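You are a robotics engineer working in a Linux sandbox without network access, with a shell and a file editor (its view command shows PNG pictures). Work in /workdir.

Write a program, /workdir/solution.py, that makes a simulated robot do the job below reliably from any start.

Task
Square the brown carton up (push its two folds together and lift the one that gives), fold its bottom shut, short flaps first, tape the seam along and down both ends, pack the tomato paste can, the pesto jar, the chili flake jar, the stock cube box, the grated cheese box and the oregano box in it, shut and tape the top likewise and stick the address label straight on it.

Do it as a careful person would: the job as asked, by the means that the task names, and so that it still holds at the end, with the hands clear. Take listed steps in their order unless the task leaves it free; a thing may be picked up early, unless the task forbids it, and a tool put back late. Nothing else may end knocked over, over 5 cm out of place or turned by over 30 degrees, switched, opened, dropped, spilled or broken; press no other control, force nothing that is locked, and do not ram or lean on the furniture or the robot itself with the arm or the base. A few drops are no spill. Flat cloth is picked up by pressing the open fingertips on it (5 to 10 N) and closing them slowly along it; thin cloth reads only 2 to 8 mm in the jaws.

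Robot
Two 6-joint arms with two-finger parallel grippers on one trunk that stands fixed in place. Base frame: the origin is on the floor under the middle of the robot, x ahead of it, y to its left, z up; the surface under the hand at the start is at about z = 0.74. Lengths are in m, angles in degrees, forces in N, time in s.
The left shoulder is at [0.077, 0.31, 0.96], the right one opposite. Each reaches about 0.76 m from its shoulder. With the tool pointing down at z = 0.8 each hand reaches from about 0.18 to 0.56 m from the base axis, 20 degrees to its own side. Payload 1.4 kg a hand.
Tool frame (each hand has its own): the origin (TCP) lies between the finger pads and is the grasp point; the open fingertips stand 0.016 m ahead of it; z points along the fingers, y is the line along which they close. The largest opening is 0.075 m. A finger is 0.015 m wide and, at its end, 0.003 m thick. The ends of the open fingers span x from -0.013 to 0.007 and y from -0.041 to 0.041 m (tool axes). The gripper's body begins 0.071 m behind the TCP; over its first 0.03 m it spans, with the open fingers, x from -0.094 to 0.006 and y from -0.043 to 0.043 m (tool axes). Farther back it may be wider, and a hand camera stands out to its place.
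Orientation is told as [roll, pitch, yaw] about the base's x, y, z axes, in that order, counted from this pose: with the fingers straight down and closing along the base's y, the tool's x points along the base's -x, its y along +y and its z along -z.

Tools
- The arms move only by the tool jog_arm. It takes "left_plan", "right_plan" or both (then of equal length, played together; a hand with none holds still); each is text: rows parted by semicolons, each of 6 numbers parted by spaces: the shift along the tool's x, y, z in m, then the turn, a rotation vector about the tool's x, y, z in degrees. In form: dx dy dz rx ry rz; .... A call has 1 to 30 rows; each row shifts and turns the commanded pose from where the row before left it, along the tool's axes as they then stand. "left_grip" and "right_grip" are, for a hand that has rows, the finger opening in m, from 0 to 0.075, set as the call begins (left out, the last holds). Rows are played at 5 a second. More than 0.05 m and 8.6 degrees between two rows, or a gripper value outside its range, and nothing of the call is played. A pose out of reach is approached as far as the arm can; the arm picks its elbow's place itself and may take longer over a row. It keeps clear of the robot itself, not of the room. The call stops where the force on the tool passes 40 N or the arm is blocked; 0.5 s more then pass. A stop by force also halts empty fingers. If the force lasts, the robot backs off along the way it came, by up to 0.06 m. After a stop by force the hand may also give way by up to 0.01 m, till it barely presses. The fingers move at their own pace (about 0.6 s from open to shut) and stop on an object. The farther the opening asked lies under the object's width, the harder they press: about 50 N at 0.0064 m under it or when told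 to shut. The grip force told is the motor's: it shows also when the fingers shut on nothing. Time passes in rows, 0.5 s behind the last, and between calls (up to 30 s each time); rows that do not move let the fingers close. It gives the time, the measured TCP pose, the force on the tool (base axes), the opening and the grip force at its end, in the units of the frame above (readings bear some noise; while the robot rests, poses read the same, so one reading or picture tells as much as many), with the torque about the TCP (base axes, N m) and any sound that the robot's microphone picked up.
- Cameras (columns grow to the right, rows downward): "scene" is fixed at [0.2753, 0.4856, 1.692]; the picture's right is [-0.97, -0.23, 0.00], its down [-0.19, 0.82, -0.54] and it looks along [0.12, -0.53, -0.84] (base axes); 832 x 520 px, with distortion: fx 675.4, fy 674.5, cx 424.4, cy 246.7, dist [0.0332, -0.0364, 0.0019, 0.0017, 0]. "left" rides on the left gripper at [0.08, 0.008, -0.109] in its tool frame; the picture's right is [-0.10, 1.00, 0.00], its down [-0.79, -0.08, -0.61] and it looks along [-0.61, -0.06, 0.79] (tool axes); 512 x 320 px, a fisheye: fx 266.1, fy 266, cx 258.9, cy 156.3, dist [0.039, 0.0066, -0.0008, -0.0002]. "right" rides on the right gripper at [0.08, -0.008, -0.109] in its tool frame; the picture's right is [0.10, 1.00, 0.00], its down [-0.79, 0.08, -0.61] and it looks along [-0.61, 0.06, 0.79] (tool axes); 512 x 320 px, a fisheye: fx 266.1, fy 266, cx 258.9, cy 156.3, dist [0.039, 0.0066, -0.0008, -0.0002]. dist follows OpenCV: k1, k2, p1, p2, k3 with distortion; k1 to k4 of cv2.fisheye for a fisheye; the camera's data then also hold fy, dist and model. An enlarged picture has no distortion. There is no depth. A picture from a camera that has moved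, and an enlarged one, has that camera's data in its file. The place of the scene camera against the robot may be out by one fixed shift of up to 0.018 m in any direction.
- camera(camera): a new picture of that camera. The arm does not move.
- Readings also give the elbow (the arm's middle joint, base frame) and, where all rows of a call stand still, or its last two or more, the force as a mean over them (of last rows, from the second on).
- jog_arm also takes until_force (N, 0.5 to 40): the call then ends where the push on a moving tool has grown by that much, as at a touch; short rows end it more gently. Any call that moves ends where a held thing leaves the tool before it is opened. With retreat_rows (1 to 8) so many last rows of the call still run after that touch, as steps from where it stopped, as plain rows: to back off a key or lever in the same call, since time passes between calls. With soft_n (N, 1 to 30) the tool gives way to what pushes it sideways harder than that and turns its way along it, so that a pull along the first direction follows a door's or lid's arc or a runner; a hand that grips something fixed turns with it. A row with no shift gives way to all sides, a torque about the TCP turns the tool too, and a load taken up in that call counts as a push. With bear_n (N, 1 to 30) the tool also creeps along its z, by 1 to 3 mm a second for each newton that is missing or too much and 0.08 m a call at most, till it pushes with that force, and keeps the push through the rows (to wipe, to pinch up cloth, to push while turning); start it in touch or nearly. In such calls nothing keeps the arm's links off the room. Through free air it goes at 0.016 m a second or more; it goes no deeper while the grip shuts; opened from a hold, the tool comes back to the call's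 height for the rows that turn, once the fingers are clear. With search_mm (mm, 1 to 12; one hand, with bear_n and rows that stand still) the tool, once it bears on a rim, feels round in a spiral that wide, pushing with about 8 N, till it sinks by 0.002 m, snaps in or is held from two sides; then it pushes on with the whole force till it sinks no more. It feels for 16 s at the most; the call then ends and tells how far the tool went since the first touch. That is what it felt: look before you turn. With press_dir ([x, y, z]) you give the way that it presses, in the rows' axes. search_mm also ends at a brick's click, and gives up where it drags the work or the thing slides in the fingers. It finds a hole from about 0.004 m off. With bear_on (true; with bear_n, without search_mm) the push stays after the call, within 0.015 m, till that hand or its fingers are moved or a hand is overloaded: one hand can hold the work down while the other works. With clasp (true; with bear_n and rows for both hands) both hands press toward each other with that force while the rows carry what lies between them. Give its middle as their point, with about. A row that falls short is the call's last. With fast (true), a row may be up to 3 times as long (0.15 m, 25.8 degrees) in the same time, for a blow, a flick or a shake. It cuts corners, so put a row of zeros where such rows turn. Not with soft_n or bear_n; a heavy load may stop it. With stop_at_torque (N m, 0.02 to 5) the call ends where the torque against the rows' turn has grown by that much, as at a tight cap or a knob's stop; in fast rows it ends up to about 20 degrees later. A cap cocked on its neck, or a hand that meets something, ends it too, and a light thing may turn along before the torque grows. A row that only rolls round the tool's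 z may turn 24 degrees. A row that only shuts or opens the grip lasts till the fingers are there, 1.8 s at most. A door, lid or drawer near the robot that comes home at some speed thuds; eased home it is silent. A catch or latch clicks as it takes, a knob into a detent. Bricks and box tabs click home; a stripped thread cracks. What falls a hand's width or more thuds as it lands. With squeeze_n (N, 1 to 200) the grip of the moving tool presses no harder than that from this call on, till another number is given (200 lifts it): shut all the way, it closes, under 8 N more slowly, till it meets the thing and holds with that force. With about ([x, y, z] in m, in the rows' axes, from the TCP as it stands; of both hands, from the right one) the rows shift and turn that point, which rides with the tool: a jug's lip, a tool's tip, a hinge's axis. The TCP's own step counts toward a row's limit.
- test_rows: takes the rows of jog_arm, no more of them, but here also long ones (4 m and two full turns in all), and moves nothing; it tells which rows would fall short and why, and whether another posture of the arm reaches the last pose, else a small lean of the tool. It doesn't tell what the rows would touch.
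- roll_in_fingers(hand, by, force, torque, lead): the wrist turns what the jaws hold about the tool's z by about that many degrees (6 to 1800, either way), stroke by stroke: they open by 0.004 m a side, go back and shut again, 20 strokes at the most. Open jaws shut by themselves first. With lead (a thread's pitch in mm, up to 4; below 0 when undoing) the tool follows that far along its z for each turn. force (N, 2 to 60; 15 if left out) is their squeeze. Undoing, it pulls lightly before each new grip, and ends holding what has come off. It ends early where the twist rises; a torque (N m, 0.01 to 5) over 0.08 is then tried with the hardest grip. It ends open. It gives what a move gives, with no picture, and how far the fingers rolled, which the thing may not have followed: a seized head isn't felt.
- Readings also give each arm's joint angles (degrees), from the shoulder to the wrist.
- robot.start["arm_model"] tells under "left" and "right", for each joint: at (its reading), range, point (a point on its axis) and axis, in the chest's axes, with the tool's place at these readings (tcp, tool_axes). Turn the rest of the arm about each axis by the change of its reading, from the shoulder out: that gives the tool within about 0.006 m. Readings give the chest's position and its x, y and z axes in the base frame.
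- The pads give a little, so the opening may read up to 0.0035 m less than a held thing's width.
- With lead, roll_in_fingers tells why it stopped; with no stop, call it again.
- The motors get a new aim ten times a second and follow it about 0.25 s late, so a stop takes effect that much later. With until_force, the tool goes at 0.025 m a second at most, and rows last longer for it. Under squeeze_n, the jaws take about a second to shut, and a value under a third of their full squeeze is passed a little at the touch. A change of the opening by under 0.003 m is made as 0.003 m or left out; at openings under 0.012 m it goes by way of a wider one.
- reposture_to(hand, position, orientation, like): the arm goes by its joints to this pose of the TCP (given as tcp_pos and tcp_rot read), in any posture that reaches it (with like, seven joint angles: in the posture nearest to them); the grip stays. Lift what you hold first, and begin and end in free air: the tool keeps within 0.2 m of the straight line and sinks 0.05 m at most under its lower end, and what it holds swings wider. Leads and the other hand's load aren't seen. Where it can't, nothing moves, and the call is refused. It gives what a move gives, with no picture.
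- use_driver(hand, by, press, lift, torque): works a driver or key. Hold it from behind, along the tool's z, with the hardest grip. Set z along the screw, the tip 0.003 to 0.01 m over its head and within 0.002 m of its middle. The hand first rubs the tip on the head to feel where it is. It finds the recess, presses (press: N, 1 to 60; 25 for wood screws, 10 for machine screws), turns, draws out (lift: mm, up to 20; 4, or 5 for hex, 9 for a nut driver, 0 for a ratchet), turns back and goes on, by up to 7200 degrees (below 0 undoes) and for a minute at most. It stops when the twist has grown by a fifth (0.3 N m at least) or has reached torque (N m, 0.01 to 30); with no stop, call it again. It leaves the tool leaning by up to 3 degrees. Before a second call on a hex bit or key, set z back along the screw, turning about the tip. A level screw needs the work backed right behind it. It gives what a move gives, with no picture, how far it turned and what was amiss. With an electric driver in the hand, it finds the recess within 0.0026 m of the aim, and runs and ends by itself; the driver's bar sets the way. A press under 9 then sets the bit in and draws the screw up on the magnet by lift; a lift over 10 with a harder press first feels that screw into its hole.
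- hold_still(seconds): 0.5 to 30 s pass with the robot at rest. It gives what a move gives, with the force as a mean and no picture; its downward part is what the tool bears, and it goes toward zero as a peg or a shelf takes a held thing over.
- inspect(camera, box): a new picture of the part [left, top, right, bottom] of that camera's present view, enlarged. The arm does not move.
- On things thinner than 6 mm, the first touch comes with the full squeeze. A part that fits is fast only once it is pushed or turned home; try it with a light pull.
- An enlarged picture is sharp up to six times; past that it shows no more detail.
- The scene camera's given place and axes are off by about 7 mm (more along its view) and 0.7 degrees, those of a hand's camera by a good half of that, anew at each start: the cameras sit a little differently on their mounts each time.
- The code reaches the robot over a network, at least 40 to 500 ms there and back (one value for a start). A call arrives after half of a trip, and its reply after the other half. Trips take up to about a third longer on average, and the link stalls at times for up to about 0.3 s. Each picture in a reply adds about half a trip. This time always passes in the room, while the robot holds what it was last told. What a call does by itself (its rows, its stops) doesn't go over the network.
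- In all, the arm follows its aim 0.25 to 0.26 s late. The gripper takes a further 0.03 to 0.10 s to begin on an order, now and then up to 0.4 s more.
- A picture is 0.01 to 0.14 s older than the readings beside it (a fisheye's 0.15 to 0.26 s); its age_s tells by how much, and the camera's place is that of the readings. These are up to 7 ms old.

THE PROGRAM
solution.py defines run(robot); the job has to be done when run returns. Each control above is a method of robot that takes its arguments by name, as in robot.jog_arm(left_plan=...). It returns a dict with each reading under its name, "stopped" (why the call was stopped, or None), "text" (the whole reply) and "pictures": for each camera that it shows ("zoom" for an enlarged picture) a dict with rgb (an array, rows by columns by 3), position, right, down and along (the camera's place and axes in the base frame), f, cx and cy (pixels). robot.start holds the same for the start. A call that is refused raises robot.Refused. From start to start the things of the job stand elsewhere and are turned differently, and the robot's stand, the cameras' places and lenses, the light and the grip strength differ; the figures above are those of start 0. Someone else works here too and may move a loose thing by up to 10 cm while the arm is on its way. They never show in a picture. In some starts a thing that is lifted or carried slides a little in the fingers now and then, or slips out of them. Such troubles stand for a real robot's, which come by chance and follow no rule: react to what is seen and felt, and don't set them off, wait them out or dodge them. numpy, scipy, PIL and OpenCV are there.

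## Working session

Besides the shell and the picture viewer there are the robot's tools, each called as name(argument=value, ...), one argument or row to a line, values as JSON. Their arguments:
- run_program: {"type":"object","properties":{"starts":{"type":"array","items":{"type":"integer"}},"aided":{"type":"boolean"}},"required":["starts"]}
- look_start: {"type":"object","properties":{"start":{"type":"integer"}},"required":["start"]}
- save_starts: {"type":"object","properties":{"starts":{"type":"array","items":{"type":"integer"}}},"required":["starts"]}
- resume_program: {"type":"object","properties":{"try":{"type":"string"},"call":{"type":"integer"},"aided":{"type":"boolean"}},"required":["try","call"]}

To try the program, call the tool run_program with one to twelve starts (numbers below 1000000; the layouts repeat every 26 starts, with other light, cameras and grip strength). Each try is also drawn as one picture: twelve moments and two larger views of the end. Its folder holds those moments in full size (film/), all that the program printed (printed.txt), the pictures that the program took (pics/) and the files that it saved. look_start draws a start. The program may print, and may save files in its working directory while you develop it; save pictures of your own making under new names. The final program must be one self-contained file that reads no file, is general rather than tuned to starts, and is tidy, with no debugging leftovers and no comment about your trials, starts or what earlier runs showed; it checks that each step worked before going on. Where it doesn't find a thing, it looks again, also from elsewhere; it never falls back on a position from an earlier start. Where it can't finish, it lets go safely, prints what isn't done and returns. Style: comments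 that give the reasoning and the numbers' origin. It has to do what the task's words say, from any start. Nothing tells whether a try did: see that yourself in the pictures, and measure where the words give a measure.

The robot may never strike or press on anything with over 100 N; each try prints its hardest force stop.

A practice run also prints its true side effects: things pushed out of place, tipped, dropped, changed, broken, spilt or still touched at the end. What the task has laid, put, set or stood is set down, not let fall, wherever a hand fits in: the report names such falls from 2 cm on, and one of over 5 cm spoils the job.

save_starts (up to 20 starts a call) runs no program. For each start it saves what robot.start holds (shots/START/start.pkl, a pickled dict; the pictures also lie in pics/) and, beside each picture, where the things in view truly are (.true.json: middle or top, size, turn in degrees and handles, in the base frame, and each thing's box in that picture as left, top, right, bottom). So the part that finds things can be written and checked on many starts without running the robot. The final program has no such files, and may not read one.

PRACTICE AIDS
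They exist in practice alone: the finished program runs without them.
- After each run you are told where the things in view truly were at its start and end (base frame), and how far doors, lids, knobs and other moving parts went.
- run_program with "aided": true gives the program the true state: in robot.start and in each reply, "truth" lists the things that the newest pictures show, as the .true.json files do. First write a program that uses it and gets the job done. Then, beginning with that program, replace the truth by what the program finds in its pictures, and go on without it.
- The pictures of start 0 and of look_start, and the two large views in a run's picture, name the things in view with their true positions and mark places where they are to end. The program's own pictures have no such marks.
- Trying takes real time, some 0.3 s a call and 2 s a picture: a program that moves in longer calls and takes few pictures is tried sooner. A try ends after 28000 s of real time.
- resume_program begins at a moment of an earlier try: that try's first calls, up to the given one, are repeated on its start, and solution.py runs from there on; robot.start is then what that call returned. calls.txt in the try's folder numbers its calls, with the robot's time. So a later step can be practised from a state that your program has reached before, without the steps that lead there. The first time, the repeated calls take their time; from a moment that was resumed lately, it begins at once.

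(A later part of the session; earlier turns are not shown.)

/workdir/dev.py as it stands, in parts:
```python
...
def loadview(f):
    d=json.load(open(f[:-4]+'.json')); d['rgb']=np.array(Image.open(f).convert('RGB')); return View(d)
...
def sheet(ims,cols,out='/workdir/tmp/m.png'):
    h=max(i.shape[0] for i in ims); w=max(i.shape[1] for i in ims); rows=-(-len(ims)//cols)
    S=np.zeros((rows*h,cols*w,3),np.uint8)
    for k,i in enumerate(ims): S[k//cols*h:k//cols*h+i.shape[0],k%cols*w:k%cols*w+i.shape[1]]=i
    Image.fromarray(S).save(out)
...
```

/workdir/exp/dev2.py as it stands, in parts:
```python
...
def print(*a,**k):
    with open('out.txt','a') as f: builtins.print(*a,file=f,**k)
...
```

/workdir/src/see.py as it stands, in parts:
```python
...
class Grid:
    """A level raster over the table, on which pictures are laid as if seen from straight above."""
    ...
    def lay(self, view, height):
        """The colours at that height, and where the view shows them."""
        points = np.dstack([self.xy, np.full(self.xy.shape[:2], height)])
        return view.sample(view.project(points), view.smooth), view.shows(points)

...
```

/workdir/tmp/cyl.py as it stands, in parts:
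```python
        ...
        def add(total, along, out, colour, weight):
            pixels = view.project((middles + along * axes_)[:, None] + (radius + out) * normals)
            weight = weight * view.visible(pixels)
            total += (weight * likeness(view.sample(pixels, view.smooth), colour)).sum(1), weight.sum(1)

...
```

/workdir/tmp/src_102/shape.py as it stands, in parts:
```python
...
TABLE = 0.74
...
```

```bash
cd /workdir && cat src/goods.py src/pack.py
```

```text
# Size (mm; no width: round), the colour of the top, and the slot in the carton: mm along and across from
# its middle, turn of the thing and lean of the hand (degrees), and the grip's shift along the thing (mm).
# Between the upright flaps the hand has only 10 mm to spare; this order and these slots are what leaves
# it most room, by a search over the models of hand, carton and goods.
GOODS = {'stock cube box': ((66, 42, 30), YELLOW, (-70, -32, 13, 35, 18)),
         'grated cheese box': ((60, 45, 58), BLUE, (-73, 30, -4, 35, 15)),
         'tomato paste can': ((53, 0, 62), METAL, (69, -42, -33, -20, 4)),
         'pesto jar': ((54, 0, 66), GREEN, (46, 30, 18, -12, 4)),
         'oregano box': ((56, 36, 50), WHITE, (4, -28, 3, 7, -4)),
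         'chili flake jar': ((42, 0, 70), ORANGE, (-12, 27, -3, 6, 4))}
# The colours of the round ones in five bands from foot to lid.
BANDS = {'tomato paste can': (RED,) * 5, 'pesto jar': (OLIVE, WHITE, WHITE, OLIVE, GREEN), 'chili flake jar': (AMBER, AMBER, AMBER, RUST, AMBER)}
FLOOR = TABLE + 2 * BOARD           # inside the carton


def half_of(name):
    return np.array(GOODS[name][0]) / 2000


def toppled(name):
    """Its half sizes when it lies on its side.  A can or jar then counts as a box, with x towards its lid."""
    a, b, c = half_of(name)
    return vec(a, c, b) if b else vec(c, a, a)


def rolls(name, half):
    return half_of(name)[1] == 0 and half[1] > 0


def looks(name, half, foot):
    """The top to look for.  The can's lid only mirrors the room, so it is also known by its red side."""
    (length, width, height), top = 2 * half, GOODS[name][1]
    return [part(0, 0, foot + height, length, width, top)] + [part(0, 0, foot + 0.01, length, 0, RED)] * (top == METAL)


def banded(views, name, middles, lids):
    """For a can or jar with these middles and its lid in these directions: how well the views show its colours on it, and not beside it."""
    radius, _, half = half_of(name)
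    one = unit(np.cross(lids, (0.1, 0.2, 1)))
    normals = np.stack([math.cos(a) * one + math.sin(a) * np.cross(lids, one) for a in np.radians(range(0, 360, 20))], 1)
    on, beside = np.zeros((2, 2, len(middles)))

    def add(total, view, along, out, colour, weight):
        pixels = view.project((middles + along * lids)[:, None] + out * normals)
        weight = weight * view.visible(pixels)
        total += (weight * likeness(view.sample(pixels, view.smooth), colour)).sum(1), weight.sum(1)

    for view in views:
        sight = unit(view.T[:3, 3] - middles)
        facing, end_on = (normals * sight[:, None]).sum(2), (lids * sight).sum(1)[:, None]
        if GOODS[name][1] == METAL:
            add(beside, view, half * np.sign(end_on), 0.7 * radius, RED, 0.7 * np.abs(end_on))
        else:
            add(on, view, half, 0.7 * radius, GOODS[name][1], np.maximum(end_on, 0))
        for along, colour in zip(np.linspace(-0.85, 0.85, 5) * half, BANDS[name]):
            add(on, view, along, radius, colour, np.maximum(facing, 0))
            add(beside, view, along, radius + 0.005, colour, (np.abs(facing) < 0.2) * (colour != WHITE))
        for end, colour in ((-1, BANDS[name][0]), (1, BANDS[name][-1])):
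            add(beside, view, end * (half + 0.005), radius + 0.002, colour, 0.5 * (end * end_on * facing < 0))
    return on[0] / (on[1] + 10) - beside[0] / (beside[1] + 10)


def fit_bands(views, name, solid):
    """Score and solid of the can or jar that fits best near this one, upright or lying as it is."""
    T, half = solid
    tries = CHANCE.normal(size=(600, 3)) * (1, 1, 8)
    for spread in (0.3, 0.15, 0.07, 0.0):
        middles, turns = T[:3, 3] + tries * (0.012, 0.012, 0), np.radians(20 * tries[:, 2])
        scores = banded(views, name, middles, np.column_stack([np.cos(turns), np.sin(turns), 0 * turns]) if half[1] else np.tile(Z, (len(tries), 1)))
        best = np.argsort(-scores)[:8]
        tries = np.vstack([tries[best], np.repeat(tries[best], 25, 0) + spread * CHANCE.normal(size=(200, 3))])
    return scores[best[0]], (pose(middles[best[0]], rot(Z, math.degrees(turns[best[0]]))), half)


def inside_of(solid, points):
    """How far inside a solid's outline on the table the points lie; negative outside."""
    points = np.atleast_2d(points)[:, :3]
    return -distances(np.column_stack([points, np.zeros(len(points))]), [(solid[0], solid[1] + Z)])


def in_carton(job, T):
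    return job.carton.turns == 3 and inside_of(box(job.carton.middle, (WIDTH, LENGTH, 0), job.carton.place[2]), T[:3, 3]) > 0


def contents(job):
    return [(job.carton.T @ F, half) for F, half in job.packed.values()]


def resting(job, T, half):
    """A solid at the place of T: on the board, on the table, or on the carton's floor."""
    beside = 'goods board' in job.things and inside_of(job.things['goods board'], T[:3, 3]) < 0
    foot = FLOOR if in_carton(job, T) else TABLE if beside else BOARD_TOP
    return shifted(T, (foot + half[2] - T[2, 3]) * Z), half


def locate(job, name, views, low, high, taken):
    """Score and solid of the likeliest way in which the thing rests there.  Unless something fell, that is upright."""
    def fit(half, foot, low, high, taken=()):
        parts = looks(name, half, foot)
        score, T = find(views, parts, low, high, range(0, 180 if half[1] else 1, 10), taken)
        T, half = resting(job, refine(views, parts[:1], T)[0], half)
        return score, (shifted(T, (foot - FLOOR) * Z * (foot > BOARD_TOP)), half)

    best, ways = fit(half_of(name), BOARD_TOP, low, high, taken), (half_of(name), toppled(name))
    if best[0] < 0.45 and 'goods board' in job.things:
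        best = max(best, fit(half_of(name), TABLE, low, high, taken), key=first)
    if job.fall is not None or best[0] < 0.2 or name in job.things and np.any(job.things[name][1] != half_of(name)):
        # In the carton it may lie on one of the goods that are packed.
        tops = [(T, FLOOR + 2 * below[2]) for T, below in contents(job) if job.taken and job.taken[0] == name]
        if name in BANDS:
            grid = Grid(low, high, 0.004)
            colour = cv2.GaussianBlur(evidence(views, grid, BOARD_TOP + 0.03, BANDS[name][-1])[2], (0, 0), 3)
            peaks = (colour == cv2.dilate(colour, np.ones((15, 15)))) & grid.clear_of(taken)
            guesses = [resting(job, pose((*spot, 0)), half) for spot in grid.xy[peaks][np.argsort(-colour[peaks])[:3]] for half in ways]
            guesses += [(pose((*T[:2, 3], foot + half[2])), half) for T, foot in tops for half in ways]
            fits = [fit_bands(views, name, guess) for guess in guesses]
            trace('note', job, 'bands', name[:5], [float(f[0]) for f in fits])  #D
            score, (T, half) = best = max(fits, key=first)
            if not rolls(name, half):
                best = score, fit(half, T[2, 3] - half[2], T[:2, 3] - 0.012, T[:2, 3] + 0.012)[1]
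        else:
            others = [fit(toppled(name), foot, low, high, taken) for foot in (BOARD_TOP, TABLE)]
            others += [fit(half, foot, T[:2, 3] - 0.03, T[:2, 3] + 0.03) for T, foot in tops for half in ways]
            trace('note', job, 'locate', name[:5], float(best[0]), [float(o[0]) for o in others])  #D
            best = max(best, *((0.85 * score, solid) for score, solid in others), key=first)
    trace('found', job, name, best[0], best[1][0])  #D
    return best


def find_goods(job, views, low, high):
    """The goods that are not yet packed; the pale ones last, when the others' places are ruled out."""
    taken = contents(job)
    for name in sorted(set(GOODS) - set(job.packed), key=lambda n: (GOODS[n][1] == WHITE, GOODS[n][1] == METAL, n)):
        job.things[name] = job.search(LEFT, name, views, area(low, high, TABLE + 0.05), lambda: locate(job, name, views, low, high, taken), 0.25)
        taken.append(job.things[name])
    # A heap of blue cloth lies somewhere behind the board.  It is about 0.22 wide and 0.08 high.
    grid = Grid((0.25, 0.2), (0.9, 0.8), 0.01)
    blue = cv2.erode(evidence(views, grid, TABLE + 0.03, CLOTH)[2], None) > 0.4
    if blue.sum() > 15:
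        job.things['cloth'] = pose((*grid.xy[blue].mean(0), TABLE + 0.04)), vec(0.11, 0, 0.04)


def look_at_goods(job):
    """Find them anew, up to 0.12 m from where they were or 0.2 m from where one fell."""
    places = np.array([job.things[name][0][:2, 3] for name in GOODS if name not in job.packed])
    low, high = places.min(0) - 0.12, places.max(0) + 0.12
    views = job.look(LEFT, area(low, high, TABLE + 0.05), 3, (0, -0.2, -1))
    if job.fall is not None:
        middle = job.carton.middle[:2]
        views += job.look(LEFT, area(middle - (0.07, 0.1), middle + (0.07, 0.1), FLOOR + 0.04), 2, distance=0.33)
        views += job.look(LEFT, area(job.fall - 0.15, job.fall + 0.15, TABLE + 0.03), 2, earlier=views)
        low, high = np.min([low, job.fall - 0.2, middle - 0.13], 0), np.max([high, job.fall + 0.2, middle + 0.13], 0)
    trace('goods', job, views, low, high)  #D
    find_goods(job, views, np.maximum(low, (job.table_edge, -1)), high)


def glance(views, name, solid, reach):
    T, half = solid
    if rolls(name, half):
        score, (found, _) = fit_bands(views, name, solid)
        trace('glance', None, 'roll', score, found[:3, 3] - T[:3, 3])  #D
        return found if score > 0.25 and np.linalg.norm(found[:3, 3] - T[:3, 3]) < 1.5 * reach else None
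    return confirm(views, looks(name, half, T[2, 3] - half[2]), T, reach, range(-10, 11, 5) if half[1] else (0,))


def grip_on(solid, azimuth, lean, offset=0.0, depth=0.005):
    T, half = solid
    R = rot(Z, azimuth)
    return pose(T[:3, 3] + (half[2] - depth) * Z + offset * R[:, 0], R @ rot(Y, lean) @ np.diag([1.0, -1.0, -1.0]))


def grips_on(solid, leans, offset=0.0, every=180, depth=0.005):
    return [grip_on(solid, yaw_of(solid[0]) + a, lean, offset, depth) for a in range(0, 360, every if solid[1][1] else 15) for lean in leans]


def plain_grips(name):
    def grips(solid):
        if rolls(name, solid[1]):
            return grips_on(solid, range(-20, 41, 10), depth=solid[1][2] - 0.004)
        return grips_on(solid, range(-20, 46, 5), 0.004, 90)

    return grips


def grips_to_right(solid):
    """Grips on a lying can or jar, from the side of its lid, with which the hand clears the table both now and upright."""
    return [grip_on(solid, yaw_of(solid[0]) + 180 * (lean < 0), lean, math.copysign(0.014, lean), solid[1][2] - 0.002)
            for lean in (50, 46, 42, -26, -31)]


def slot(carton, name, half, change=(0, 0, 0, 0)):
    """The thing in its slot, and the tool's pose on it."""
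    along, across, yaw, lean, offset = GOODS[name][2]
    Q = rot(Z, carton.place[2] + 90)
    yaw += carton.place[2] + 90 + change[2]
    solid = pose(vec(*carton.place[:2], FLOOR + half[2]) + Q @ vec(along / 1000 + change[0], across / 1000 + change[1], 0), rot(Z, yaw)), half
    return solid, grip_on(solid, yaw, lean + change[3], offset / 1000)


def width_in(solid, T):
    """What the jaws of a tool at T close on."""
    F, half = solid
    return 2 * half[0] if half[1] == 0 else 2 * np.abs(T[:3, 1] @ F[:3, :3]) @ half


def in_the_way(job, name):
    """All that a hand with that thing has to keep clear of, but what it stands on."""
    return TRUNK + job.others(name, 'goods board') + [panel for i, panel in enumerate(job.carton.panels) if i % 3 != 1] + contents(job)


def best_grip(job, name, solid, grips):
    """Cost and pose of the grip that has most room for the open fingers and for the joints; over 1 is too tight."""
    arm, solids = job.arms[LEFT], in_the_way(job, name)
    best = (np.inf, None)
    for cost, T in sorted(((strain(arm, T) + strain(arm, shifted(T, 0.02 * Z)), T) for T in grips), key=first):
        if cost < best[0]:
            best = min(best, (cost + crowding(arm_balls(LEFT, T, gap_for(job, solid, T)), solids), T), key=first)
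    return best


def gap_for(job, solid, T):
    return min(OPEN, width_in(solid, T) + (0.012 if in_carton(job, solid[0]) else 0.022))


def take(job, name, T):
    """Grip a thing with the tool at T and lift it, unless a last look shows that it has been moved."""
    bot, arm, solid, solids = job.bot, job.arms[LEFT], job.things[name], in_the_way(job, name)
    width, gap, deep = width_in(solid, T), gap_for(job, solid, T), in_carton(job, solid[0])
    # Coming along its fingers, the hand has the thing in full view.
    down = way_up(arm, T, gap, None, solids + [TABLE_TOP], 0.2 if deep else 0.07, 0 if deep else 0.8)[::-1]
    bot.travel({LEFT: down[0]}, job.everything() + contents(job), {LEFT: gap}, rest=2)
    seen = glance([bot.picture(LEFT)], name, solid, 0.007)
    if seen is None:
        job.doubt(name, solid[0])
    else:
        down = [shifted(F, (seen - solid[0])[:3, 3] / 2) for F in down]
    bot.move({LEFT: down[:-2]})
    bot.steer({LEFT: [Key(F) for F in down[-2:]]})
    bot.move({LEFT: [arm.goal]}, {LEFT: 0.0}, rest=5, squeeze_n=25)
    trace('note', job, 'grip', 1000 * (arm.gap - width), 1000 * arm.miss())  #D
    if not arm.holds(width):
        bot.move({LEFT: [arm.goal]}, {LEFT: gap}, rest=4)
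        bot.move({LEFT: down[::-1]})
        raise Trouble('the fingers did not close on the %s' % name)
    arm.load, arm.weight = carried(skin(solid), inv(T)), (1.0, apply(inv(T), solid[0][:3, 3]))
    job.taken, job.fall = (name, T), None
    bot.move({LEFT: way_up(arm, down[-1], width, arm.load, solids + [TABLE_TOP], 0.2 if deep else 0.09)[1:]})


def put(job, name, solid, T, check=None):
    """Lower the held thing into that place, let go and come up again; `check` may call it off over the place."""
    bot, arm, width, solids = job.bot, job.arms[LEFT], width_in(solid, T), in_the_way(job, name)
    rise = 0.2 if in_carton(job, solid[0]) else 0.07
    down = way_up(arm, T, width, arm.load, solids, rise)[::-1]
    up = way_up(arm, T, width + 0.007, None, solids + [solid], rise)
    bot.travel({LEFT: down[0]}, job.around(name) + job.carton.panels + contents(job), rest=2)
    if check and not check():
        return False
    bot.move({LEFT: down[:-4]})
    bot.steer({LEFT: [Key(F) for F in down[-5:]]})
    if not arm.holds(width):
        raise Trouble('the %s has left the fingers' % name)
    trace('note', job, 'put', 1000 * (arm.gap - width), 1000 * arm.miss())  #D
    arm.load = arm.weight = job.taken = None
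    job.things[name] = solid
    bot.move({LEFT: [arm.goal]}, {LEFT: width + 0.007}, rest=3)
    bot.move({LEFT: up[1:]})
    return True


def restage(job, name, grips, wanted, room=0.025):
    """Move a thing by one of the grips to where, and turned so that, the hand can take it with one of the wanted ones."""
    solid, others, upright = job.things[name], job.others(name, 'goods board') + job.carton.panels, grips is grips_to_right
    cost, T = best_grip(job, name, solid, grips(solid))
    half, held = half_of(name) if upright else solid[1], pose(NO_SHIFT, rot(Y, -90 * upright)) @ inv(solid[0]) @ T
    best = (np.inf,)
    for x, y in sorted(itertools.product(job.table_edge + np.arange(0.05, 0.31, 0.025), np.arange(0.0, 0.56, 0.025)),
                       key=lambda spot: math.dist(spot, solid[0][:2, 3])):
        for turn in sorted(range(-150, 181, 30), key=abs):
            there = resting(job, pose((x, y, 0), rot(Z, turn) @ solid[0][:3, :3]), half)
            inside = inside_of(job.things['goods board'], skin(there))
            if (inside.min() > -0.004 or inside.max() < -0.01) and clearance(skin(there), others) > room and not in_carton(job, there[0]):
                total = best_grip(job, name, there, [there[0] @ held])[0] + abs(turn) / 900
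                if total < best[0]:
                    best = min(best, (total + best_grip(job, name, there, wanted(there))[0], there), key=first)
        if best[0] < 0.4:
            break
    trace('note', job, 'restage', name, cost, best[0])  #D
    if max(cost, best[0]) > 2:
        raise Trouble('the hand finds no room to take the %s' % name)
    take(job, name, T)
    put(job, name, best[1], best[1][0] @ held)


def grip_cost(job, name, grips=None):
    """The cost of the best of those grips, or of any plain one, as the thing now rests."""
    return best_grip(job, name, job.things[name], (grips or plain_grips(name))(job.things[name]))[0]


def make_ready(job, name, wanted):
    """Have the thing stand upright where the hand can take it with one of the wanted grips."""
    if min(grip_cost(job, name, wanted), grip_cost(job, name)) > 1.5:
        gap, other = min((clearance(skin(job.things[name]), [job.things[n]]) if n in job.things else 1, n) for n in GOODS if n != name)
        if gap < 0.05:
            restage(job, other, plain_grips(other), plain_grips(other), 0.07)
    if rolls(name, job.things[name][1]):
        if grip_cost(job, name, grips_to_right) > 1.0:
            restage(job, name, plain_grips(name), grips_to_right)
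        restage(job, name, grips_to_right, wanted)
    if grip_cost(job, name, wanted) > 1.0:
        restage(job, name, plain_grips(name), wanted)


def free_slot(job, name, half):
    """How to change the thing's slot so that the hand has most room there; by much only if something fell into it."""
    arm, carton, solids = job.arms[LEFT], job.carton, in_the_way(job, name)
    later = [slot(carton, other, half_of(other))[0] for other in GOODS if other != name and other not in job.packed]

    def cost(change):
        there, T = slot(carton, name, half, change)
        return (crowding(arm_balls(LEFT, T, width_in(there, T) + 0.006, carried(skin(there), inv(T))), solids) + strain(arm, T)
                + sum(min(crowding(skin(there), [other]), 2) for other in later))

    def bettered(start):
        return start + least(lambda step: cost(start + step), (0.004, 0.004, 5, 4))

    change = bettered(np.zeros(4))
    trace('note', job, 'slot', cost(change))  #D
    if cost(change) > 4:
        along, across, yaw, lean, _ = GOODS[name][2]
        tries = CHANCE.uniform(-1, 1, (1500, 4)) * (0.09, 0.055, 35, 35) - (along / 1000, across / 1000, yaw, lean)
        change = min([change] + [bettered(bettered(start)) for start in sorted(tries, key=cost)[:6]], key=cost)
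        trace('note', job, 'other slot', cost(change), change)  #D
    return change


def pack_next(job, carton):
    """Pack the next of the goods.  The carton has to stand where the left hand reaches all slots still empty."""
    bot, todo = job.bot, [name for name in GOODS if name not in job.packed]
    yield min(job.arms[LEFT].margin(shifted(slot(carton, name, half_of(name))[1], h * Z)) for name in todo for h in (0, 0.045)) / 5
    yield
    name = todo[0]
    half = half_of(name) if half_of(name)[1] == 0 else job.things[name][1]

    def wanted(solid):
        return grips_on(solid, [GOODS[name][2][3] + change[3]], GOODS[name][2][4] / 1000)

    def still_there():
        views = [bot.picture(LEFT)]
        _, share, seen = fit_carton(views, job.carton, 0.01, 1.0)
        trace('over', job, views, share, seen)  #D
        return share > 0.45 and np.linalg.norm(seen.middle - job.carton.middle) < 0.012 and abs(seen.place[2] - job.carton.place[2]) < 3

    job.park(RIGHT)
    # What has fallen into the carton is taken up again and set down properly, unless no hand fits in there.
    if not in_carton(job, job.things[name][0]) or grip_cost(job, name) <= 2:
        change = free_slot(job, name, half)
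        make_ready(job, name, wanted)
        take(job, name, best_grip(job, name, job.things[name], wanted(job.things[name]))[1])
        if not put(job, name, *slot(job.carton, name, half, change), still_there):
            job.look_at_carton()
            job.park(RIGHT)
            put(job, name, *slot(job.carton, name, half, change))
    there = job.things[name]
    seen = glance(job.look(LEFT, skin(there)[2::3, :3], distance=0.3), name, there, 0.02)
    job.packed[name] = inv(job.carton.T) @ (there[0] if seen is None else seen), there[1]
    del job.things[name]
    job.taken = job.fall = None


def pack(job, liked):
    if job.arms[LEFT].load is not None:
        name, T = job.taken
        put(job, name, job.things[name], T)
    if not job.goods_seen:
        look_at_goods(job)
    job.goods_seen = False
    job.do(pack_next, liked)
    job.goods_seen = True
```

```bash
cd /workdir && cat dev.py | head -40; ls runs/107_start82/pics | sed -n '1,12p' | tr '\n' ' '; ls runs/107_start82/pics | grep png | awk -F_ '$1>=484 && $1<=535' | tr '\n' ' '; cat src/find.py
```

```text
import sys, os, json, pickle, glob
sys.path.insert(0,'/workdir')
exec(open('/workdir/src/kin.py').read()); exec(open('/workdir/src/cam.py').read())
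for _f in ('shape','fit','body','bot','see','find'): exec(open(f'/workdir/src/{_f}.py').read())
from PIL import Image, ImageDraw
from tools_montage import montage
np.set_printoptions(precision=4,suppress=True,linewidth=170)
def loadview(f):
    d=json.load(open(f[:-4]+'.json')); d['rgb']=np.array(Image.open(f).convert('RGB')); return View(d)
def q6(r,h):
    q=r[h+'_joint angles']; return np.array(q[:2]+q[3:])
def truth0(s):
    T={}
    for c in ('scene','left','right'):
        for t in json.load(open(f'/workdir/shots/{s%26}/pics/000_{c}.true.json'))['things']: T[t['name']]=t
    return T
def last(n=1):
    return sorted(glob.glob('/workdir/runs/*'),key=lambda f:int(os.path.basename(f).split('_')[0]))[-n]

def overlay(V,cam,boxes,scale=1):
    im=cv2.resize(V.rgb,None,fx=scale,fy=scale,interpolation=cv2.INTER_CUBIC).copy()
    o,l,px,n=outline(V,cam,boxes,0.005)
    for p in px: cv2.circle(im,tuple(np.rint((p+0.5)*scale-0.5).astype(int)),1,(0,255,0),-1)
    return im
def sheet(ims,cols,out='/workdir/tmp/m.png'):
    h=max(i.shape[0] for i in ims); w=max(i.shape[1] for i in ims); rows=-(-len(ims)//cols)
    S=np.zeros((rows*h,cols*w,3),np.uint8)
    for k,i in enumerate(ims): S[k//cols*h:k//cols*h+i.shape[0],k%cols*w:k%cols*w+i.shape[1]]=i
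    Image.fromarray(S).save(out)
CAL={**pickle.load(open('/workdir/tmp/cal_a.pkl','rb')),**pickle.load(open('/workdir/tmp/cal_b.pkl','rb'))}
def views_of(n):
    d=glob.glob('/workdir/runs/07[89]_start%d'%n)[0]; out={}; arms={}
    for h in HANDS: A=arms[h]=Arm.__new__(Arm); A.hand=h; A.error,A.mount=CAL[n][h]
    for k,vs in pickle.load(open(d+'/views.pkl','rb')).items():
        out[k]=[]
        for a in vs:
            V=View.__new__(View); V.__dict__.update(a); V.screens=[]; V.smooth=cv2.GaussianBlur(V.rgb.astype(np.float32),(0,0),0.7); out[k].append(V)
            if V.hand:
                V.old=V.T; V.T=arms[V.hand].camera(V.q)
                if k.endswith('zoom'): W=out[k[:-5]][-1]; V.T=W.T@inv(W.old)@V.old
000_left.json 000_left.png 000_right.json 000_right.png 000_scene.json 000_scene.png 003_scene.json 003_scene.png 004_left.json 004_left.png 005_right.json 005_right.png 495_left.png 496_right.png 529_left.png 530_right.png 532_left.png 535_left.png 

# Colours as the cameras show them: log red / green, log blue / green and log green, then the spread of each.
RED, WHITE, DARK, WOOD = (1.15, -0.27, 4, 0.35, 0.3, 1), (0.08, -0.1, 5.4, 0.13, 0.15, 0.4), (0.1, -0.05, 4.1, 0.15, 0.15, 0.5), \
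    (0.27, -0.47, 5.05, 0.1, 0.18, 0.5)
YELLOW, GREEN, ORANGE, BLUE = (0.15, -1.2, 5.4, 0.15, 0.55, 0.4), (-0.34, -0.55, 4.7, 0.2, 0.25, 0.6), \
    (0.46, -1.15, 5.05, 0.16, 0.4, 0.4), (-0.1, 0.45, 4.3, 0.2, 0.3, 0.9)
OLIVE, RUST, AMBER = (-0.15, -0.75, 4.7, 0.15, 0.3, 0.4), (0.82, -0.95, 4.45, 0.15, 0.3, 0.4), (0.52, -1.35, 4.9, 0.15, 0.4, 0.5)
METAL, CLOTH = (0.18, -0.2, 5.2, 0.2, 0.25, 0.6), (-0.6, 0.15, 4.8, 0.25, 0.2, 0.8)


def likeness(rgb, colour):
    r, g, b = np.moveaxis(np.log(rgb + 8), -1, 0)
    return np.exp(-0.5 * (((np.stack([r - g, b - g, g], -1) - colour[:3]) / colour[3:]) ** 2).sum(-1))


def part(x, y, top, length, width, colour=None):
    """A flat top in its thing's frame; with no width a disc, with no length a mere edge."""
    return (pose((x, y, top)), vec(length, width, 0) / 2), colour


def evidence(views, grid, height, colour):
    """What the views agree on at that height: edges (their direction as a doubled angle) and that colour."""
    maps, weights = 0.0, 0.0
    for view in views:
        rgb, visible = grid.lay(view, height)
        gx, gy = (cv2.Sobel(np.log(rgb + 8), -1, a, b, scale=0.125) for a, b in ((0, 1), (1, 0)))
        xx, xy, yy = (gx * gx).sum(2), (gx * gy).sum(2), (gy * gy).sum(2)
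        strength = xx + yy + 0.05 ** 2
        away = np.linalg.norm(grid.xy - view.T[:2, 3], axis=2) ** 2 + (view.T[2, 3] - height) ** 2
        weight = cv2.erode(visible.astype(np.uint8), None) * (view.T[2, 3] - height) / away ** 2
        maps = maps + weight * np.array([(xx - yy) / strength, 2 * xy / strength, likeness(rgb, colour) if colour else 0 * xx])
        weights = weights + weight
    return (maps / (weights + 1.0)).astype(np.float32)


def find(views, parts, low, high, angles=(0,), taken=(), cell=0.002):
    """Score (edges times colour, 1 at best) and pose of a thing whose origin lies between low and high."""
    size = max(np.linalg.norm(T[:2, 3]) + np.linalg.norm(half) for (T, half), _ in parts) + 2 * cell
    grid, n = Grid(np.subtract(low, size), np.add(high, size), cell), int(size / cell)
    maps = [evidence(views, grid, T[2, 3], colour) for (T, _), colour in parts]
    allowed = np.all((grid.xy >= low) & (grid.xy <= high), -1) & grid.clear_of(taken)
    best = (-np.inf, None)
    for angle in angles:
        score = 0.0
        for ((T, half), colour), layers in zip(parts, maps):
            points, out = ring(half, cell / 2)
            cells = np.rint((points + T[:3, 3]) @ rot(Z, angle)[:2].T / cell).astype(int) + n
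            doubled = 2 * (np.arctan2(out[:, 1], out[:, 0]) + math.radians(angle))
            kernels = np.zeros((3, 2 * n + 1, 2 * n + 1), np.float32)
            for kernel, values in zip(kernels, (np.cos(doubled), np.sin(doubled))):
                np.add.at(kernel, tuple(cells.T), values / len(cells))
            cv2.fillConvexPoly(kernels[2], cv2.convexHull(cells[:, ::-1].astype(np.int32)), 1)
            kernels[2] /= kernels[2].sum()
            cosines, sines, filled = (cv2.filter2D(m, -1, k) for m, k in zip(layers, kernels))
            score = score + (cosines + sines) * (np.sqrt(np.abs(filled)) if colour else 1) / len(parts)
        i = np.unravel_index(np.argmax(np.where(allowed, score, -np.inf)), allowed.shape)
        best = max(best, (score[i], pose((*grid.xy[i], 0), rot(Z, angle))), key=first)
    return best


def refine(views, parts, T):
    """The pose fitted to the tops' edges (its z is how much higher they lie), and the share of edges found."""
    def moved(x):
        return pose(T[:3, 3] + x[:3], rot(Z, x[3]) @ T[:3, :3])

    x, hits, counts = fit_outline(views, lambda x: ([(moved(x) @ F, half) for (F, half), _ in parts], [v.T for v in views]),
                               np.zeros(4), (0.004, 0.004, 0.003, 4), (4, 3), any_edge, rims)
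    return moved(x), max(hits / counts)


def confirm(views, parts, T, reach, turns=(0,)):
    """The pose within `reach` of T at which the views show the parts; None if they do not, or better farther off."""
    (score, found), (rival, _) = (find(views, parts, T[:2, 3] - r, T[:2, 3] + r, yaw_of(T) + np.array(turns)) for r in (reach, 0.035))
    trace('glance', None, '%d' % (100 * rival), score, found[:3, 3] - T[:3, 3])  #D
    return shifted(found, T[2, 3] * Z) if score > max(0.22, 0.85 * rival) else None
```

```bash
cd /workdir && python3 -c "
from dev import *
d='runs/107_start82/pics/'
ims=[cv2.resize(np.array(Image.open(d+f).convert('RGB')),(512,320)) for f in ('003_scene.png','004_left.png','005_right.png','495_left.png','529_left.png','532_left.png')]
sheet(ims,3)
"; grep -n "def find_flat_carton" -A48 src/see.py
```

```text
86:def find_flat_carton(views):
87-    """Rough x, y, angle of the flat carton: the one big brown rectangle on the table."""
88-    grid = Grid((0.15, -0.6), (0.8, 0.45), 0.005)
89-    votes, seen = 0.0, 0.0
90-    for view in views:
91-        colour, visible = grid.lay(view, TABLE + 0.008)
92-        votes, seen = votes + visible * np.where(warmth(colour) > 0.52, 1.0, -1.0), seen + visible
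93-    size = HEIGHT + 2 * FLAP, LENGTH + WIDTH
94-    score, place = grid.match(votes / np.maximum(seen, 1), lambda a, b: 2.0 * rectangle(a, b, *size)
95-                                      - rectangle(a, b, size[0] + 0.06, size[1] + 0.06), range(-48, 49, 3))
96-    if score < 0.5:
97-        raise Trouble('no flat carton in view')
98-    return place
99-
100-
101-def fingertips(views, guesses):
102-    """Pixels of the two open fingertips; they stay dark in all views while the background changes."""
103-    pale = np.max([v.smooth.max(2) for v in views], 0)
104-    tips = []
105-    for u, v in np.rint(guesses).astype(int):
106-        window = cv2.resize(pale[v - 30:v + 40, u - 34:u + 34], None, fx=4, fy=4)
107-        level = (np.percentile(window[-60:], 10) + np.median(window[:40])) / 2
108-        _, parts = cv2.connectedComponents((window < level).astype(np.uint8))
109-        rows, columns = np.nonzero(parts == np.bincount(parts[-1][parts[-1] > 0]).argmax())
110-        tips.append((u - 34.4 + columns[rows < rows.min() + 20].mean() / 4, v - 30.5 + rows.min() / 4))
111-    return np.array(tips)
112-
113-
114-def calibrate(bot, views, place):
115-    """Fit both arms' errors and the flat carton's place to the hand cameras' views of its outline.
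116-
117-    The fingertips, seen in the same views, tie each camera to its fingers.
118-    """
119-    own = {h: [v for v in views if v.hand == h] for h in HANDS}
120-    tips = {h: fingertips(own[h], own[h][0].project(APEXES, bot.arms[h].mount)) for h in HANDS}
121-
122-    def errors(x):
123-        return {LEFT: x[3:21], RIGHT: x[21:]}
124-
125-    def model(x):
126-        return Carton(x[:3]).panels, [bot.arms[v.hand].camera(v.q, errors(x)[v.hand]) for v in views]
127-
128-    def tip_misfit(x):
129-        return np.concatenate([(own[h][0].project(APEXES, bot.arms[h].mount @ small_pose(e[12:])) - tips[h]).ravel()
130-                               for h, e in errors(x).items()]) / 0.7
131-
132-    # Each view is first placed by itself, for the readings may be six degrees out.
133-    panels, alone = Carton(place).panels, []
134-    for view in views:
```

View /workdir/tmp/m.png

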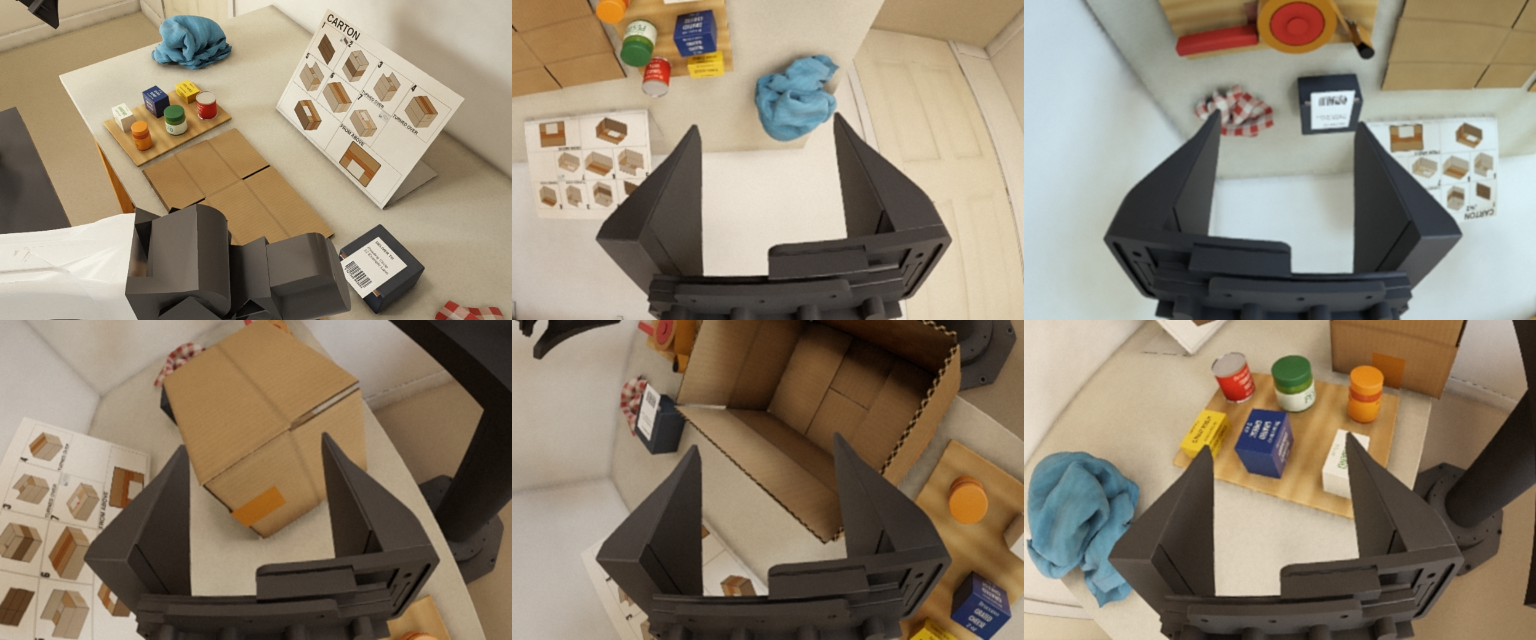

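```bash
cd /workdir && sed -n '1,85p;132,200p' src/see.py; ls runs/107_start82/pics | wc -l
```

```text
APEXES = vec([0.007, -0.039, 0.016], [0.007, 0.039, 0.016])     # the open fingers' corners nearest the camera
SIGHT = rot(X, 14) @ Z              # a hand camera's line of sight that passes just over the fingertips


def lookouts(arm, target, direction, distances, cone):
    """Reachable tool poses that have the target in sight, within `cone` degrees of that direction."""
    R = ORIENTATIONS[ORIENTATIONS @ SIGHT @ unit(direction) > math.cos(math.radians(cone))]
    far = CHANCE.uniform(*distances, (len(R), 1))
    T = poses(target - far * (R @ SIGHT), R) @ inv(arm.mount)
    return T[joint_margin(inverse(arm.hand, T)) > 7]


def is_free(arm, T, obstacles, avoid):
    balls = arm.balls(T, OPEN)
    return clearance(balls, obstacles) > 0.03 and apart(balls, avoid) > 0.05 and arm.margin(T) > 5


def vantage(arm, points, wanted, direction, distance, obstacles, avoid):
    """The free pose that shows most of the wanted points, as nearly along that direction and from that far as can be."""
    target = wanted @ points / wanted.sum()
    T = lookouts(arm, target, direction, (0.75 * distance, 1.3 * distance), 60)
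    cameras = T @ arm.mount
    local = (points - cameras[:, None, :3, 3]) @ cameras[:, :3, :3]
    shown = arm.lens.visible(arm.lens.project(local, np.eye(4))) @ wanted / wanted.sum()
    sight = target - cameras[:, :3, 3]
    merit = shown + unit(sight) @ unit(direction) - 0.5 * np.abs(np.linalg.norm(sight, axis=1) / distance - 1)
    merit -= np.abs(inverse(arm.hand, T) - arm.q).max(1) / 2000
    for i in np.argsort(-merit):
        if is_free(arm, T[i], obstacles, avoid):
            return T[i]
    raise Trouble('the %s hand finds no place to look from' % arm.hand)


def spread_out(hand, frames, count):
    """Those of the poses that differ most in their joint angles, in an order that makes a short way."""
    q = inverse(hand, np.array(frames)) * vec(2, 2, 1.5, 1, 1, 0.6)
    chosen = [int(np.argmin(np.linalg.norm(q - np.median(q, 0), axis=1)))]
    while len(chosen) < min(count, len(frames)):
        chosen.append(int(np.argmax(cdist(q, q[chosen]).min(1))))
    order = min(itertools.permutations(chosen), key=lambda o: np.abs(np.diff(q[list(o)], axis=0)).max(1).sum())
    return [frames[i] for i in order]


class Grid:
    """A level raster over the table, on which pictures are laid as if seen from straight above."""

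    def __init__(self, low, high, cell):
        self.low, self.cell = np.asarray(low, float), cell
        self.xy = np.stack(np.meshgrid(*(np.arange(a, b, cell) for a, b in zip(low, high)), indexing='ij'), -1)

    def lay(self, view, height):
        """The colours at that height, and where the view shows them."""
        points = np.dstack([self.xy, np.full(self.xy.shape[:2], height)])
        return view.sample(view.project(points), view.smooth), view.shows(points)

    def clear_of(self, solids):
        """Where the middle of another thing may lie, with these standing on the table."""
        spots = np.column_stack([self.xy.reshape(-1, 2), np.tile([TABLE + 0.01, 0], (self.xy.size // 2, 1))])
        return distances(spots, solids).reshape(self.xy.shape[:2]) > 0.012 if solids else True

    def match(self, image, template, angles):
        """Best score and x, y, angle of a template(x, y) laid over the image."""
        half = int(0.26 / self.cell)
        xy = np.stack(np.meshgrid(*[np.arange(-half, half + 1) * self.cell] * 2, indexing='ij'), -1)
        best = (-np.inf, None)
        for angle in angles:
            local = xy @ rot(Z, angle)[:2, :2]
            kernel = template(local[..., 0], local[..., 1]).astype(np.float32)
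            score = cv2.filter2D(image.astype(np.float32), -1, kernel / np.abs(kernel).sum(), borderType=cv2.BORDER_CONSTANT)
            i = np.unravel_index(np.argmax(score), score.shape)
            if score[i] > best[0]:
                best = (score[i], vec(*self.xy[i], angle))
        return best


def warmth(colour):
    return np.log((colour[..., 0] + 8) / (colour[..., 2] + 8))


def rectangle(x, y, length, width):
    return (np.abs(x) < length / 2) & (np.abs(y) < width / 2)


    # Each view is first placed by itself, for the readings may be six degrees out.
    panels, alone = Carton(place).panels, []
    for view in views:
        x, hits, counts = fit_outline([view], lambda x: (panels, [view.T @ small_pose(x)]), np.zeros(6),
                                      [0.012] * 3 + [3.0] * 3, (45, 20, 10, 5, 3))
        if hits > 0.5 * counts:
            points = placed(panels, *outline(view, view.T @ small_pose(x), panels, 0.03)[:2])
            alone.append((view, points, view.project(points, view.T @ small_pose(x))))
    x0, sigma = np.r_[place, ERROR_MEAN, ERROR_MEAN], np.r_[0.03, 0.03, 5.0, ERROR_SPREAD, ERROR_SPREAD]

    def rough_misfit(u):
        x = x0 + sigma * u
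        moved = Carton(x[:3]).T @ inv(Carton(place).T)
        return np.concatenate([u, tip_misfit(x)] + [
            (v.project(apply(moved, points), bot.arms[v.hand].camera(v.q, errors(x)[v.hand])) - pixels).ravel() / 5
            for v, points, pixels in alone])

    x = x0 + sigma * least_squares(rough_misfit, np.zeros(len(x0)), loss='soft_l1', max_nfev=12).x
    x, hits, counts = fit_outline(views, model, x0, sigma, (8, 4, 3), extra=tip_misfit, start=x)
    if min(np.median([s for s, v in zip(hits / counts, views) if v.hand == h]) for h in HANDS) < 0.5:
        raise Trouble('the views of the flat carton do not fit together')
    for hand, error in errors(x).items():
        arm = bot.arms[hand]
        arm.error = error
        arm.goal = Key(arm.tool())
    for view in views:
        view.T = bot.arms[view.hand].camera(view.q)
    return x[:3]


def place_roughly(views, carton):
    """The place within 0.12 m at which most of the carton's edges lie on brown in all views."""
    home = carton.at((0, 0, 0))
    points = np.vstack([apply(F, half * vec(a, 0, b) * 0.93) for F, half in home.panels for a in (-1, 0, 1) for b in (-1, 1)])
    brown = [cv2.blur(np.where(v.hidden, 0.7, warmth(v.smooth) > 0.5).astype(np.float32), (5, 5)) - 0.7 for v in views]
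    scale, tries = vec(0.05, 0.05, 10), CHANCE.normal(size=(1500, 3))
    for spread in (0.3, 0.12, 0.05, 0.0):
        places = carton.place + scale * tries
        world = points @ Rotation.from_euler('z', places[:, 2:], degrees=True).as_matrix().transpose(0, 2, 1)
        world += places[:, None] * (1, 1, 0)
        merit = sum(v.sample(v.project(world), b).mean(1) for v, b in zip(views, brown)) - 0.003 * (tries ** 2).sum(1)
        best = tries[np.argsort(-merit)[:12]]
        tries = np.vstack([best, np.repeat(best, 40, 0) + spread * CHANCE.normal(size=(480, 3))])
    return carton.at(carton.place + scale * best[0])
def fit_carton(views, guess, give=3.0, flap_give=6.0):
    """The carton that fits the views best: its support, the share of its outline that is seen, and itself.

    The support is the number of outline points seen beyond half of them; it tells rival guesses apart.
    The shear may differ from the guess by `give` degrees or so, a flap that is not taped down by `flap_give`.
    """
    loose = [f for f in FLAPS if guess.angle(*f) != 90.0]
    n = 4 + len(loose)

    def carton(x):
        return Carton(x[:3], guess.turns, x[3], {**guess.flaps, **dict(zip(loose, x[4:n]))})

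    def model(x):
        return carton(x).panels, [v.T @ small_pose((0, 0, 0, *turn, 0)) for v, turn in zip(views, x[n:].reshape(-1, 2))]

    def fit(start, reaches):
        x, hits, counts = fit_outline(views, model, np.r_[start.place, start.shear, [start.angle(*f) for f in loose], [0, 0] * len(views)],
                                      [0.012, 0.012, 4.0, give] + [flap_give] * len(loose) + [0.35] * 2 * len(views), reaches)
        return (hits - counts / 2).sum(), hits.sum() / counts.sum(), carton(x)

    # With its bottom open the carton stays at any shear that it is pushed to, from 60 degrees up.
    limp = guess.limp and guess.shear > 45
    starts = [guess] + [place_roughly(views, guess.sheared(guess.shear + more)) for more in (0, -12, -24, 12)[:4 if limp else 1]]
    best = max((fit(start, (24, 10, 5, 3)) for start in starts), key=first)
    return max(best, fit(Carton(best[2].place, guess.turns, best[2].shear, guess.flaps), (10, 6, 4, 3)), key=first)
382
```

```bash
cd /workdir && sed -n '20,85p' src/cam.py; cat > tmp/w1.py <<'E'
from dev import *
import re
rows=[];seen=set()
for d in sorted(glob.glob('runs/1*_start*')+glob.glob('runs/09*_start*')):
    s=int(d.split('start')[1])
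    if s in seen or not os.path.exists(d+'/pics/004_left.png'): continue
    seen.add(s); o=[s]
    for f in ('003_scene','004_left','005_right'):
        rgb=np.array(Image.open(d+'/pics/'+f+'.png').convert('RGB')).astype(float)
        L=np.log(rgb+8); m=(rgb[...,1]>np.percentile(rgb[...,1],60))&(rgb.max(2)<250)
        o+=[np.median((L[...,0]-L[...,2])[m]),np.median((L[...,0]-L[...,1])[m]),np.median(L[...,1][m])]
    rows.append(o)
rows=np.array(rows); np.set_printoptions(precision=2)
print(len(rows)); print(rows[:,1:].mean(0),rows[:,1:].std(0),rows[:,1:].min(0),rows[:,1:].max(0),sep='\n'); print(rows[rows[:,0]==82])
E
python3 tmp/w1.py 2>&1 | tail -8 || true; cp tmp/w1.py w1_tmp.py; python3 w1_tmp.py | tail -6; rm w1_tmp.py
```

```text
            return xy
        k1, k2, p1, p2, k3 = self.dist
        x, y = xy[..., 0], xy[..., 1]
        r2 = np.minimum(x * x + y * y, 1.2)
        k = 1 + r2 * (k1 + r2 * (k2 + r2 * k3))
        return np.stack([x * k + 2 * p1 * x * y + p2 * (r2 + 2 * x * x),
                         y * k + p1 * (r2 + 2 * y * y) + 2 * p2 * x * y], -1)

    def _bend(self, angle):
        a2 = angle * angle
        k = self.dist
        return 1 + a2 * (k[0] + a2 * (k[1] + a2 * (k[2] + a2 * k[3])))

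    def project(self, points, T=None):
        p = apply(inv(self.T if T is None else T), points)
        if self.model == 'fisheye':
            r = np.maximum(np.hypot(p[..., 0], p[..., 1]), 1e-9)
            angle = np.minimum(np.arctan2(r, p[..., 2]), 1.8)
            xy = p[..., :2] * (angle * self._bend(angle) / r)[..., None]
        else:
            xy = self._distort(p[..., :2] / np.maximum(p[..., 2:], 1e-3))
        return xy * self.f + self.c

    def rays(self, pixels, T=None):
        seen = (np.asarray(pixels, float) - self.c) / self.f
        if self.model == 'fisheye':
            r = np.maximum(np.linalg.norm(seen, axis=-1), 1e-9)
            angle = r
            for _ in range(8):
                angle = r / self._bend(angle)
            d = np.concatenate([seen * (np.sin(angle) / r)[..., None], np.cos(angle)[..., None]], -1)
        else:
            xy = seen
            for _ in range(8):
                xy = xy + seen - self._distort(xy)
            d = unit(np.concatenate([xy, np.ones_like(xy[..., :1])], -1))
        return d @ (self.T if T is None else T)[:3, :3].T

    def on_plane(self, pixels, height):
        d = self.rays(pixels)
        return self.T[:3, 3] + d * ((height - self.T[2, 3]) / d[..., 2])[..., None]

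    def inside(self, pixels, border=0):
        u, v = pixels[..., 0], pixels[..., 1]
        return (u >= border) & (v >= border) & (u <= self.w - 1 - border) & (v <= self.h - 1 - border)

    def sample(self, pixels, image=None):
        m = np.asarray(pixels, np.float32)
        return cv2.remap(self.rgb if image is None else image, m[..., 0], m[..., 1], cv2.INTER_LINEAR)

    def hide(self, balls):
        """Mark the pixels that these balls (the robot) may cover."""
        local = apply(inv(self.T), balls[:, :3])
        distance = np.linalg.norm(local, axis=1)
        seen = (local[:, 2] > 0.3 * distance) & (distance > balls[:, 3] + 0.06)
        for p, r, d in zip(self.project(balls[seen, :3]), balls[seen, 3], distance[seen]):
            cv2.circle(self.hidden, (int(p[0]), int(p[1])), int(self.f[0] * (r + 0.007) / d), 1, -1)

    def visible(self, pixels):
        u = np.clip(pixels[..., 0], 0, self.w - 1).astype(int)
        v = np.clip(pixels[..., 1], 0, self.h - 1).astype(int)
        return self.inside(pixels, 2) & (self.hidden[v, u] == 0)

    def shows(self, points):
        sight = points.reshape(-1, 3) - self.T[:3, 3]
        return self.visible(self.project(points)) & (ray_hits(self.T[:3, 3], sight, self.screens) > 1).reshape(points.shape[:-1])
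38
[0.2  0.07 5.32 0.2  0.08 5.35 0.16 0.07 5.31]
[0.08 0.05 0.07 0.06 0.03 0.06 0.07 0.04 0.08]
[-0.21 -0.2   5.11  0.08 -0.    5.22 -0.08 -0.07  5.14]
[0.31 0.13 5.46 0.31 0.15 5.49 0.24 0.12 5.46]
[[82.    0.14  0.04  5.33  0.18  0.06  5.37 -0.08 -0.07  5.39]]
38
[0.2  0.07 5.32 0.2  0.08 5.35 0.16 0.07 5.31]
[0.08 0.05 0.07 0.06 0.03 0.06 0.07 0.04 0.08]
[-0.21 -0.2   5.11  0.08 -0.    5.22 -0.08 -0.07  5.14]
[0.31 0.13 5.46 0.31 0.15 5.49 0.24 0.12 5.46]
[[82.    0.14  0.04  5.33  0.18  0.06  5.37 -0.08 -0.07  5.39]]
```

```bash
cd /workdir && sed -n '1,19p' src/cam.py; grep -n "\.rgb" src/*.py | cut -c1-150; cat > tmp/w1.py <<'E'
import sys; sys.path.insert(0,'/workdir')
from dev import *
rows=[];seen=set()
def cast(V):
    g=Grid((0.3,-0.65),(0.8,0.6),0.01); c,vis=g.lay(V,TABLE); L=np.log(c[vis]+8)
    L=L[L[:,2]>np.percentile(L[:,2],60)]
    return np.median(L[:,0]-L[:,1]),np.median(L[:,2]-L[:,1]),np.median(L[:,1]),vis.sum()
for d in sorted(glob.glob('runs/1*_start*')+glob.glob('runs/09*_start*')):
    s=int(d.split('start')[1])
    if s in seen or not os.path.exists(d+'/pics/004_left.png'): continue
    seen.add(s); o=[s]
    for f in ('004_left','005_right','000_left','000_right'):
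        V=loadview(d+'/pics/'+f+'.png'); V.hidden[215:]=1; o+=cast(V)
    rows.append(o)
rows=np.array(rows); np.set_printoptions(precision=2)
print(len(rows)); print(rows[:,1:].mean(0),rows[:,1:].std(0),rows[:,1:].min(0),rows[:,1:].max(0),sep='\n'); print(rows[rows[:,0]==82])
print((rows[:,1:9]-rows[:,9:]).std(0))
print(np.sort(np.r_[rows[:,1]-rows[:,2],rows[:,5]-rows[:,6]]))
E
python3 tmp/w1.py
```

```text
class View:
    """One picture with its camera model; T is the camera's pose (right, down, along) in the base frame."""

    def __init__(self, pic):
        self.rgb = np.ascontiguousarray(pic['rgb'])
        self.smooth = cv2.GaussianBlur(self.rgb.astype(np.float32), (0, 0), 0.7)
        self.h, self.w = self.rgb.shape[:2]
        U, _, Vt = np.linalg.svd(np.column_stack([pic['right'], pic['down'], pic['along']]))
        self.T = pose(pic['position'], U @ Vt)
        self.f = vec(pic['f'], pic.get('fy', pic['f']))
        self.c = vec(pic['cx'], pic['cy'])
        self.hidden, self.screens = np.zeros((self.h, self.w), np.uint8), []       # what blocks the sight: pixels, boxes
        self.model = pic.get('model')
        self.dist = np.asarray(pic.get('dist', np.zeros(5)), float)

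    def _distort(self, xy):
        if self.model != 'radial':
src/cam.py:7:        self.rgb = np.ascontiguousarray(pic['rgb'])
src/cam.py:8:        self.smooth = cv2.GaussianBlur(self.rgb.astype(np.float32), (0, 0), 0.7)
src/cam.py:9:        self.h, self.w = self.rgb.shape[:2]
src/cam.py:68:        return cv2.remap(self.rgb if image is None else image, m[..., 0], m[..., 1], cv2.INTER_LINEAR)
38
[   0.08   -0.13    5.3  2958.24    0.08   -0.15    5.3  3049.84    0.08   -0.14    5.31 2843.79    0.1    -0.16    5.2  4104.03]
[  0.03   0.03   0.08  19.9    0.03   0.03   0.09  20.65   0.03   0.03   0.07 697.31   0.03   0.03   0.1  241.08]
[  -0.     -0.21    5.18 2901.     -0.04   -0.21    5.12 2993.     -0.     -0.19    5.17 1894.     -0.02   -0.26    4.93 3832.  ]
[   0.17   -0.06    5.48 3006.      0.13   -0.07    5.44 3093.      0.16   -0.08    5.5  4267.      0.15   -0.08    5.4  4902.  ]
[[  82.      0.07   -0.13    5.28 2961.     -0.04   -0.07    5.31 3057.      0.07   -0.13    5.21 3299.     -0.02   -0.08    5.17 4385.  ]]
[  0.01   0.02   0.06 706.88   0.01   0.01   0.09 238.71]
[0.02 0.08 0.1  0.13 0.13 0.13 0.13 0.14 0.14 0.14 0.15 0.16 0.17 0.17 0.17 0.18 0.18 0.18 0.19 0.19 0.19 0.19 0.2  0.2  0.2  0.2  0.2  0.2  0.2  0.2  0.2  0.21 0.21
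 0.21 0.21 0.21 0.22 0.22 0.22 0.23 0.23 0.23 0.23 0.24 0.24 0.24 0.24 0.24 0.24 0.25 0.25 0.25 0.25 0.25 0.25 0.26 0.26 0.26 0.26 0.26 0.27 0.27 0.27 0.27 0.28 0.28
 0.28 0.28 0.29 0.29 0.29 0.3  0.32 0.33 0.33 0.37]
```

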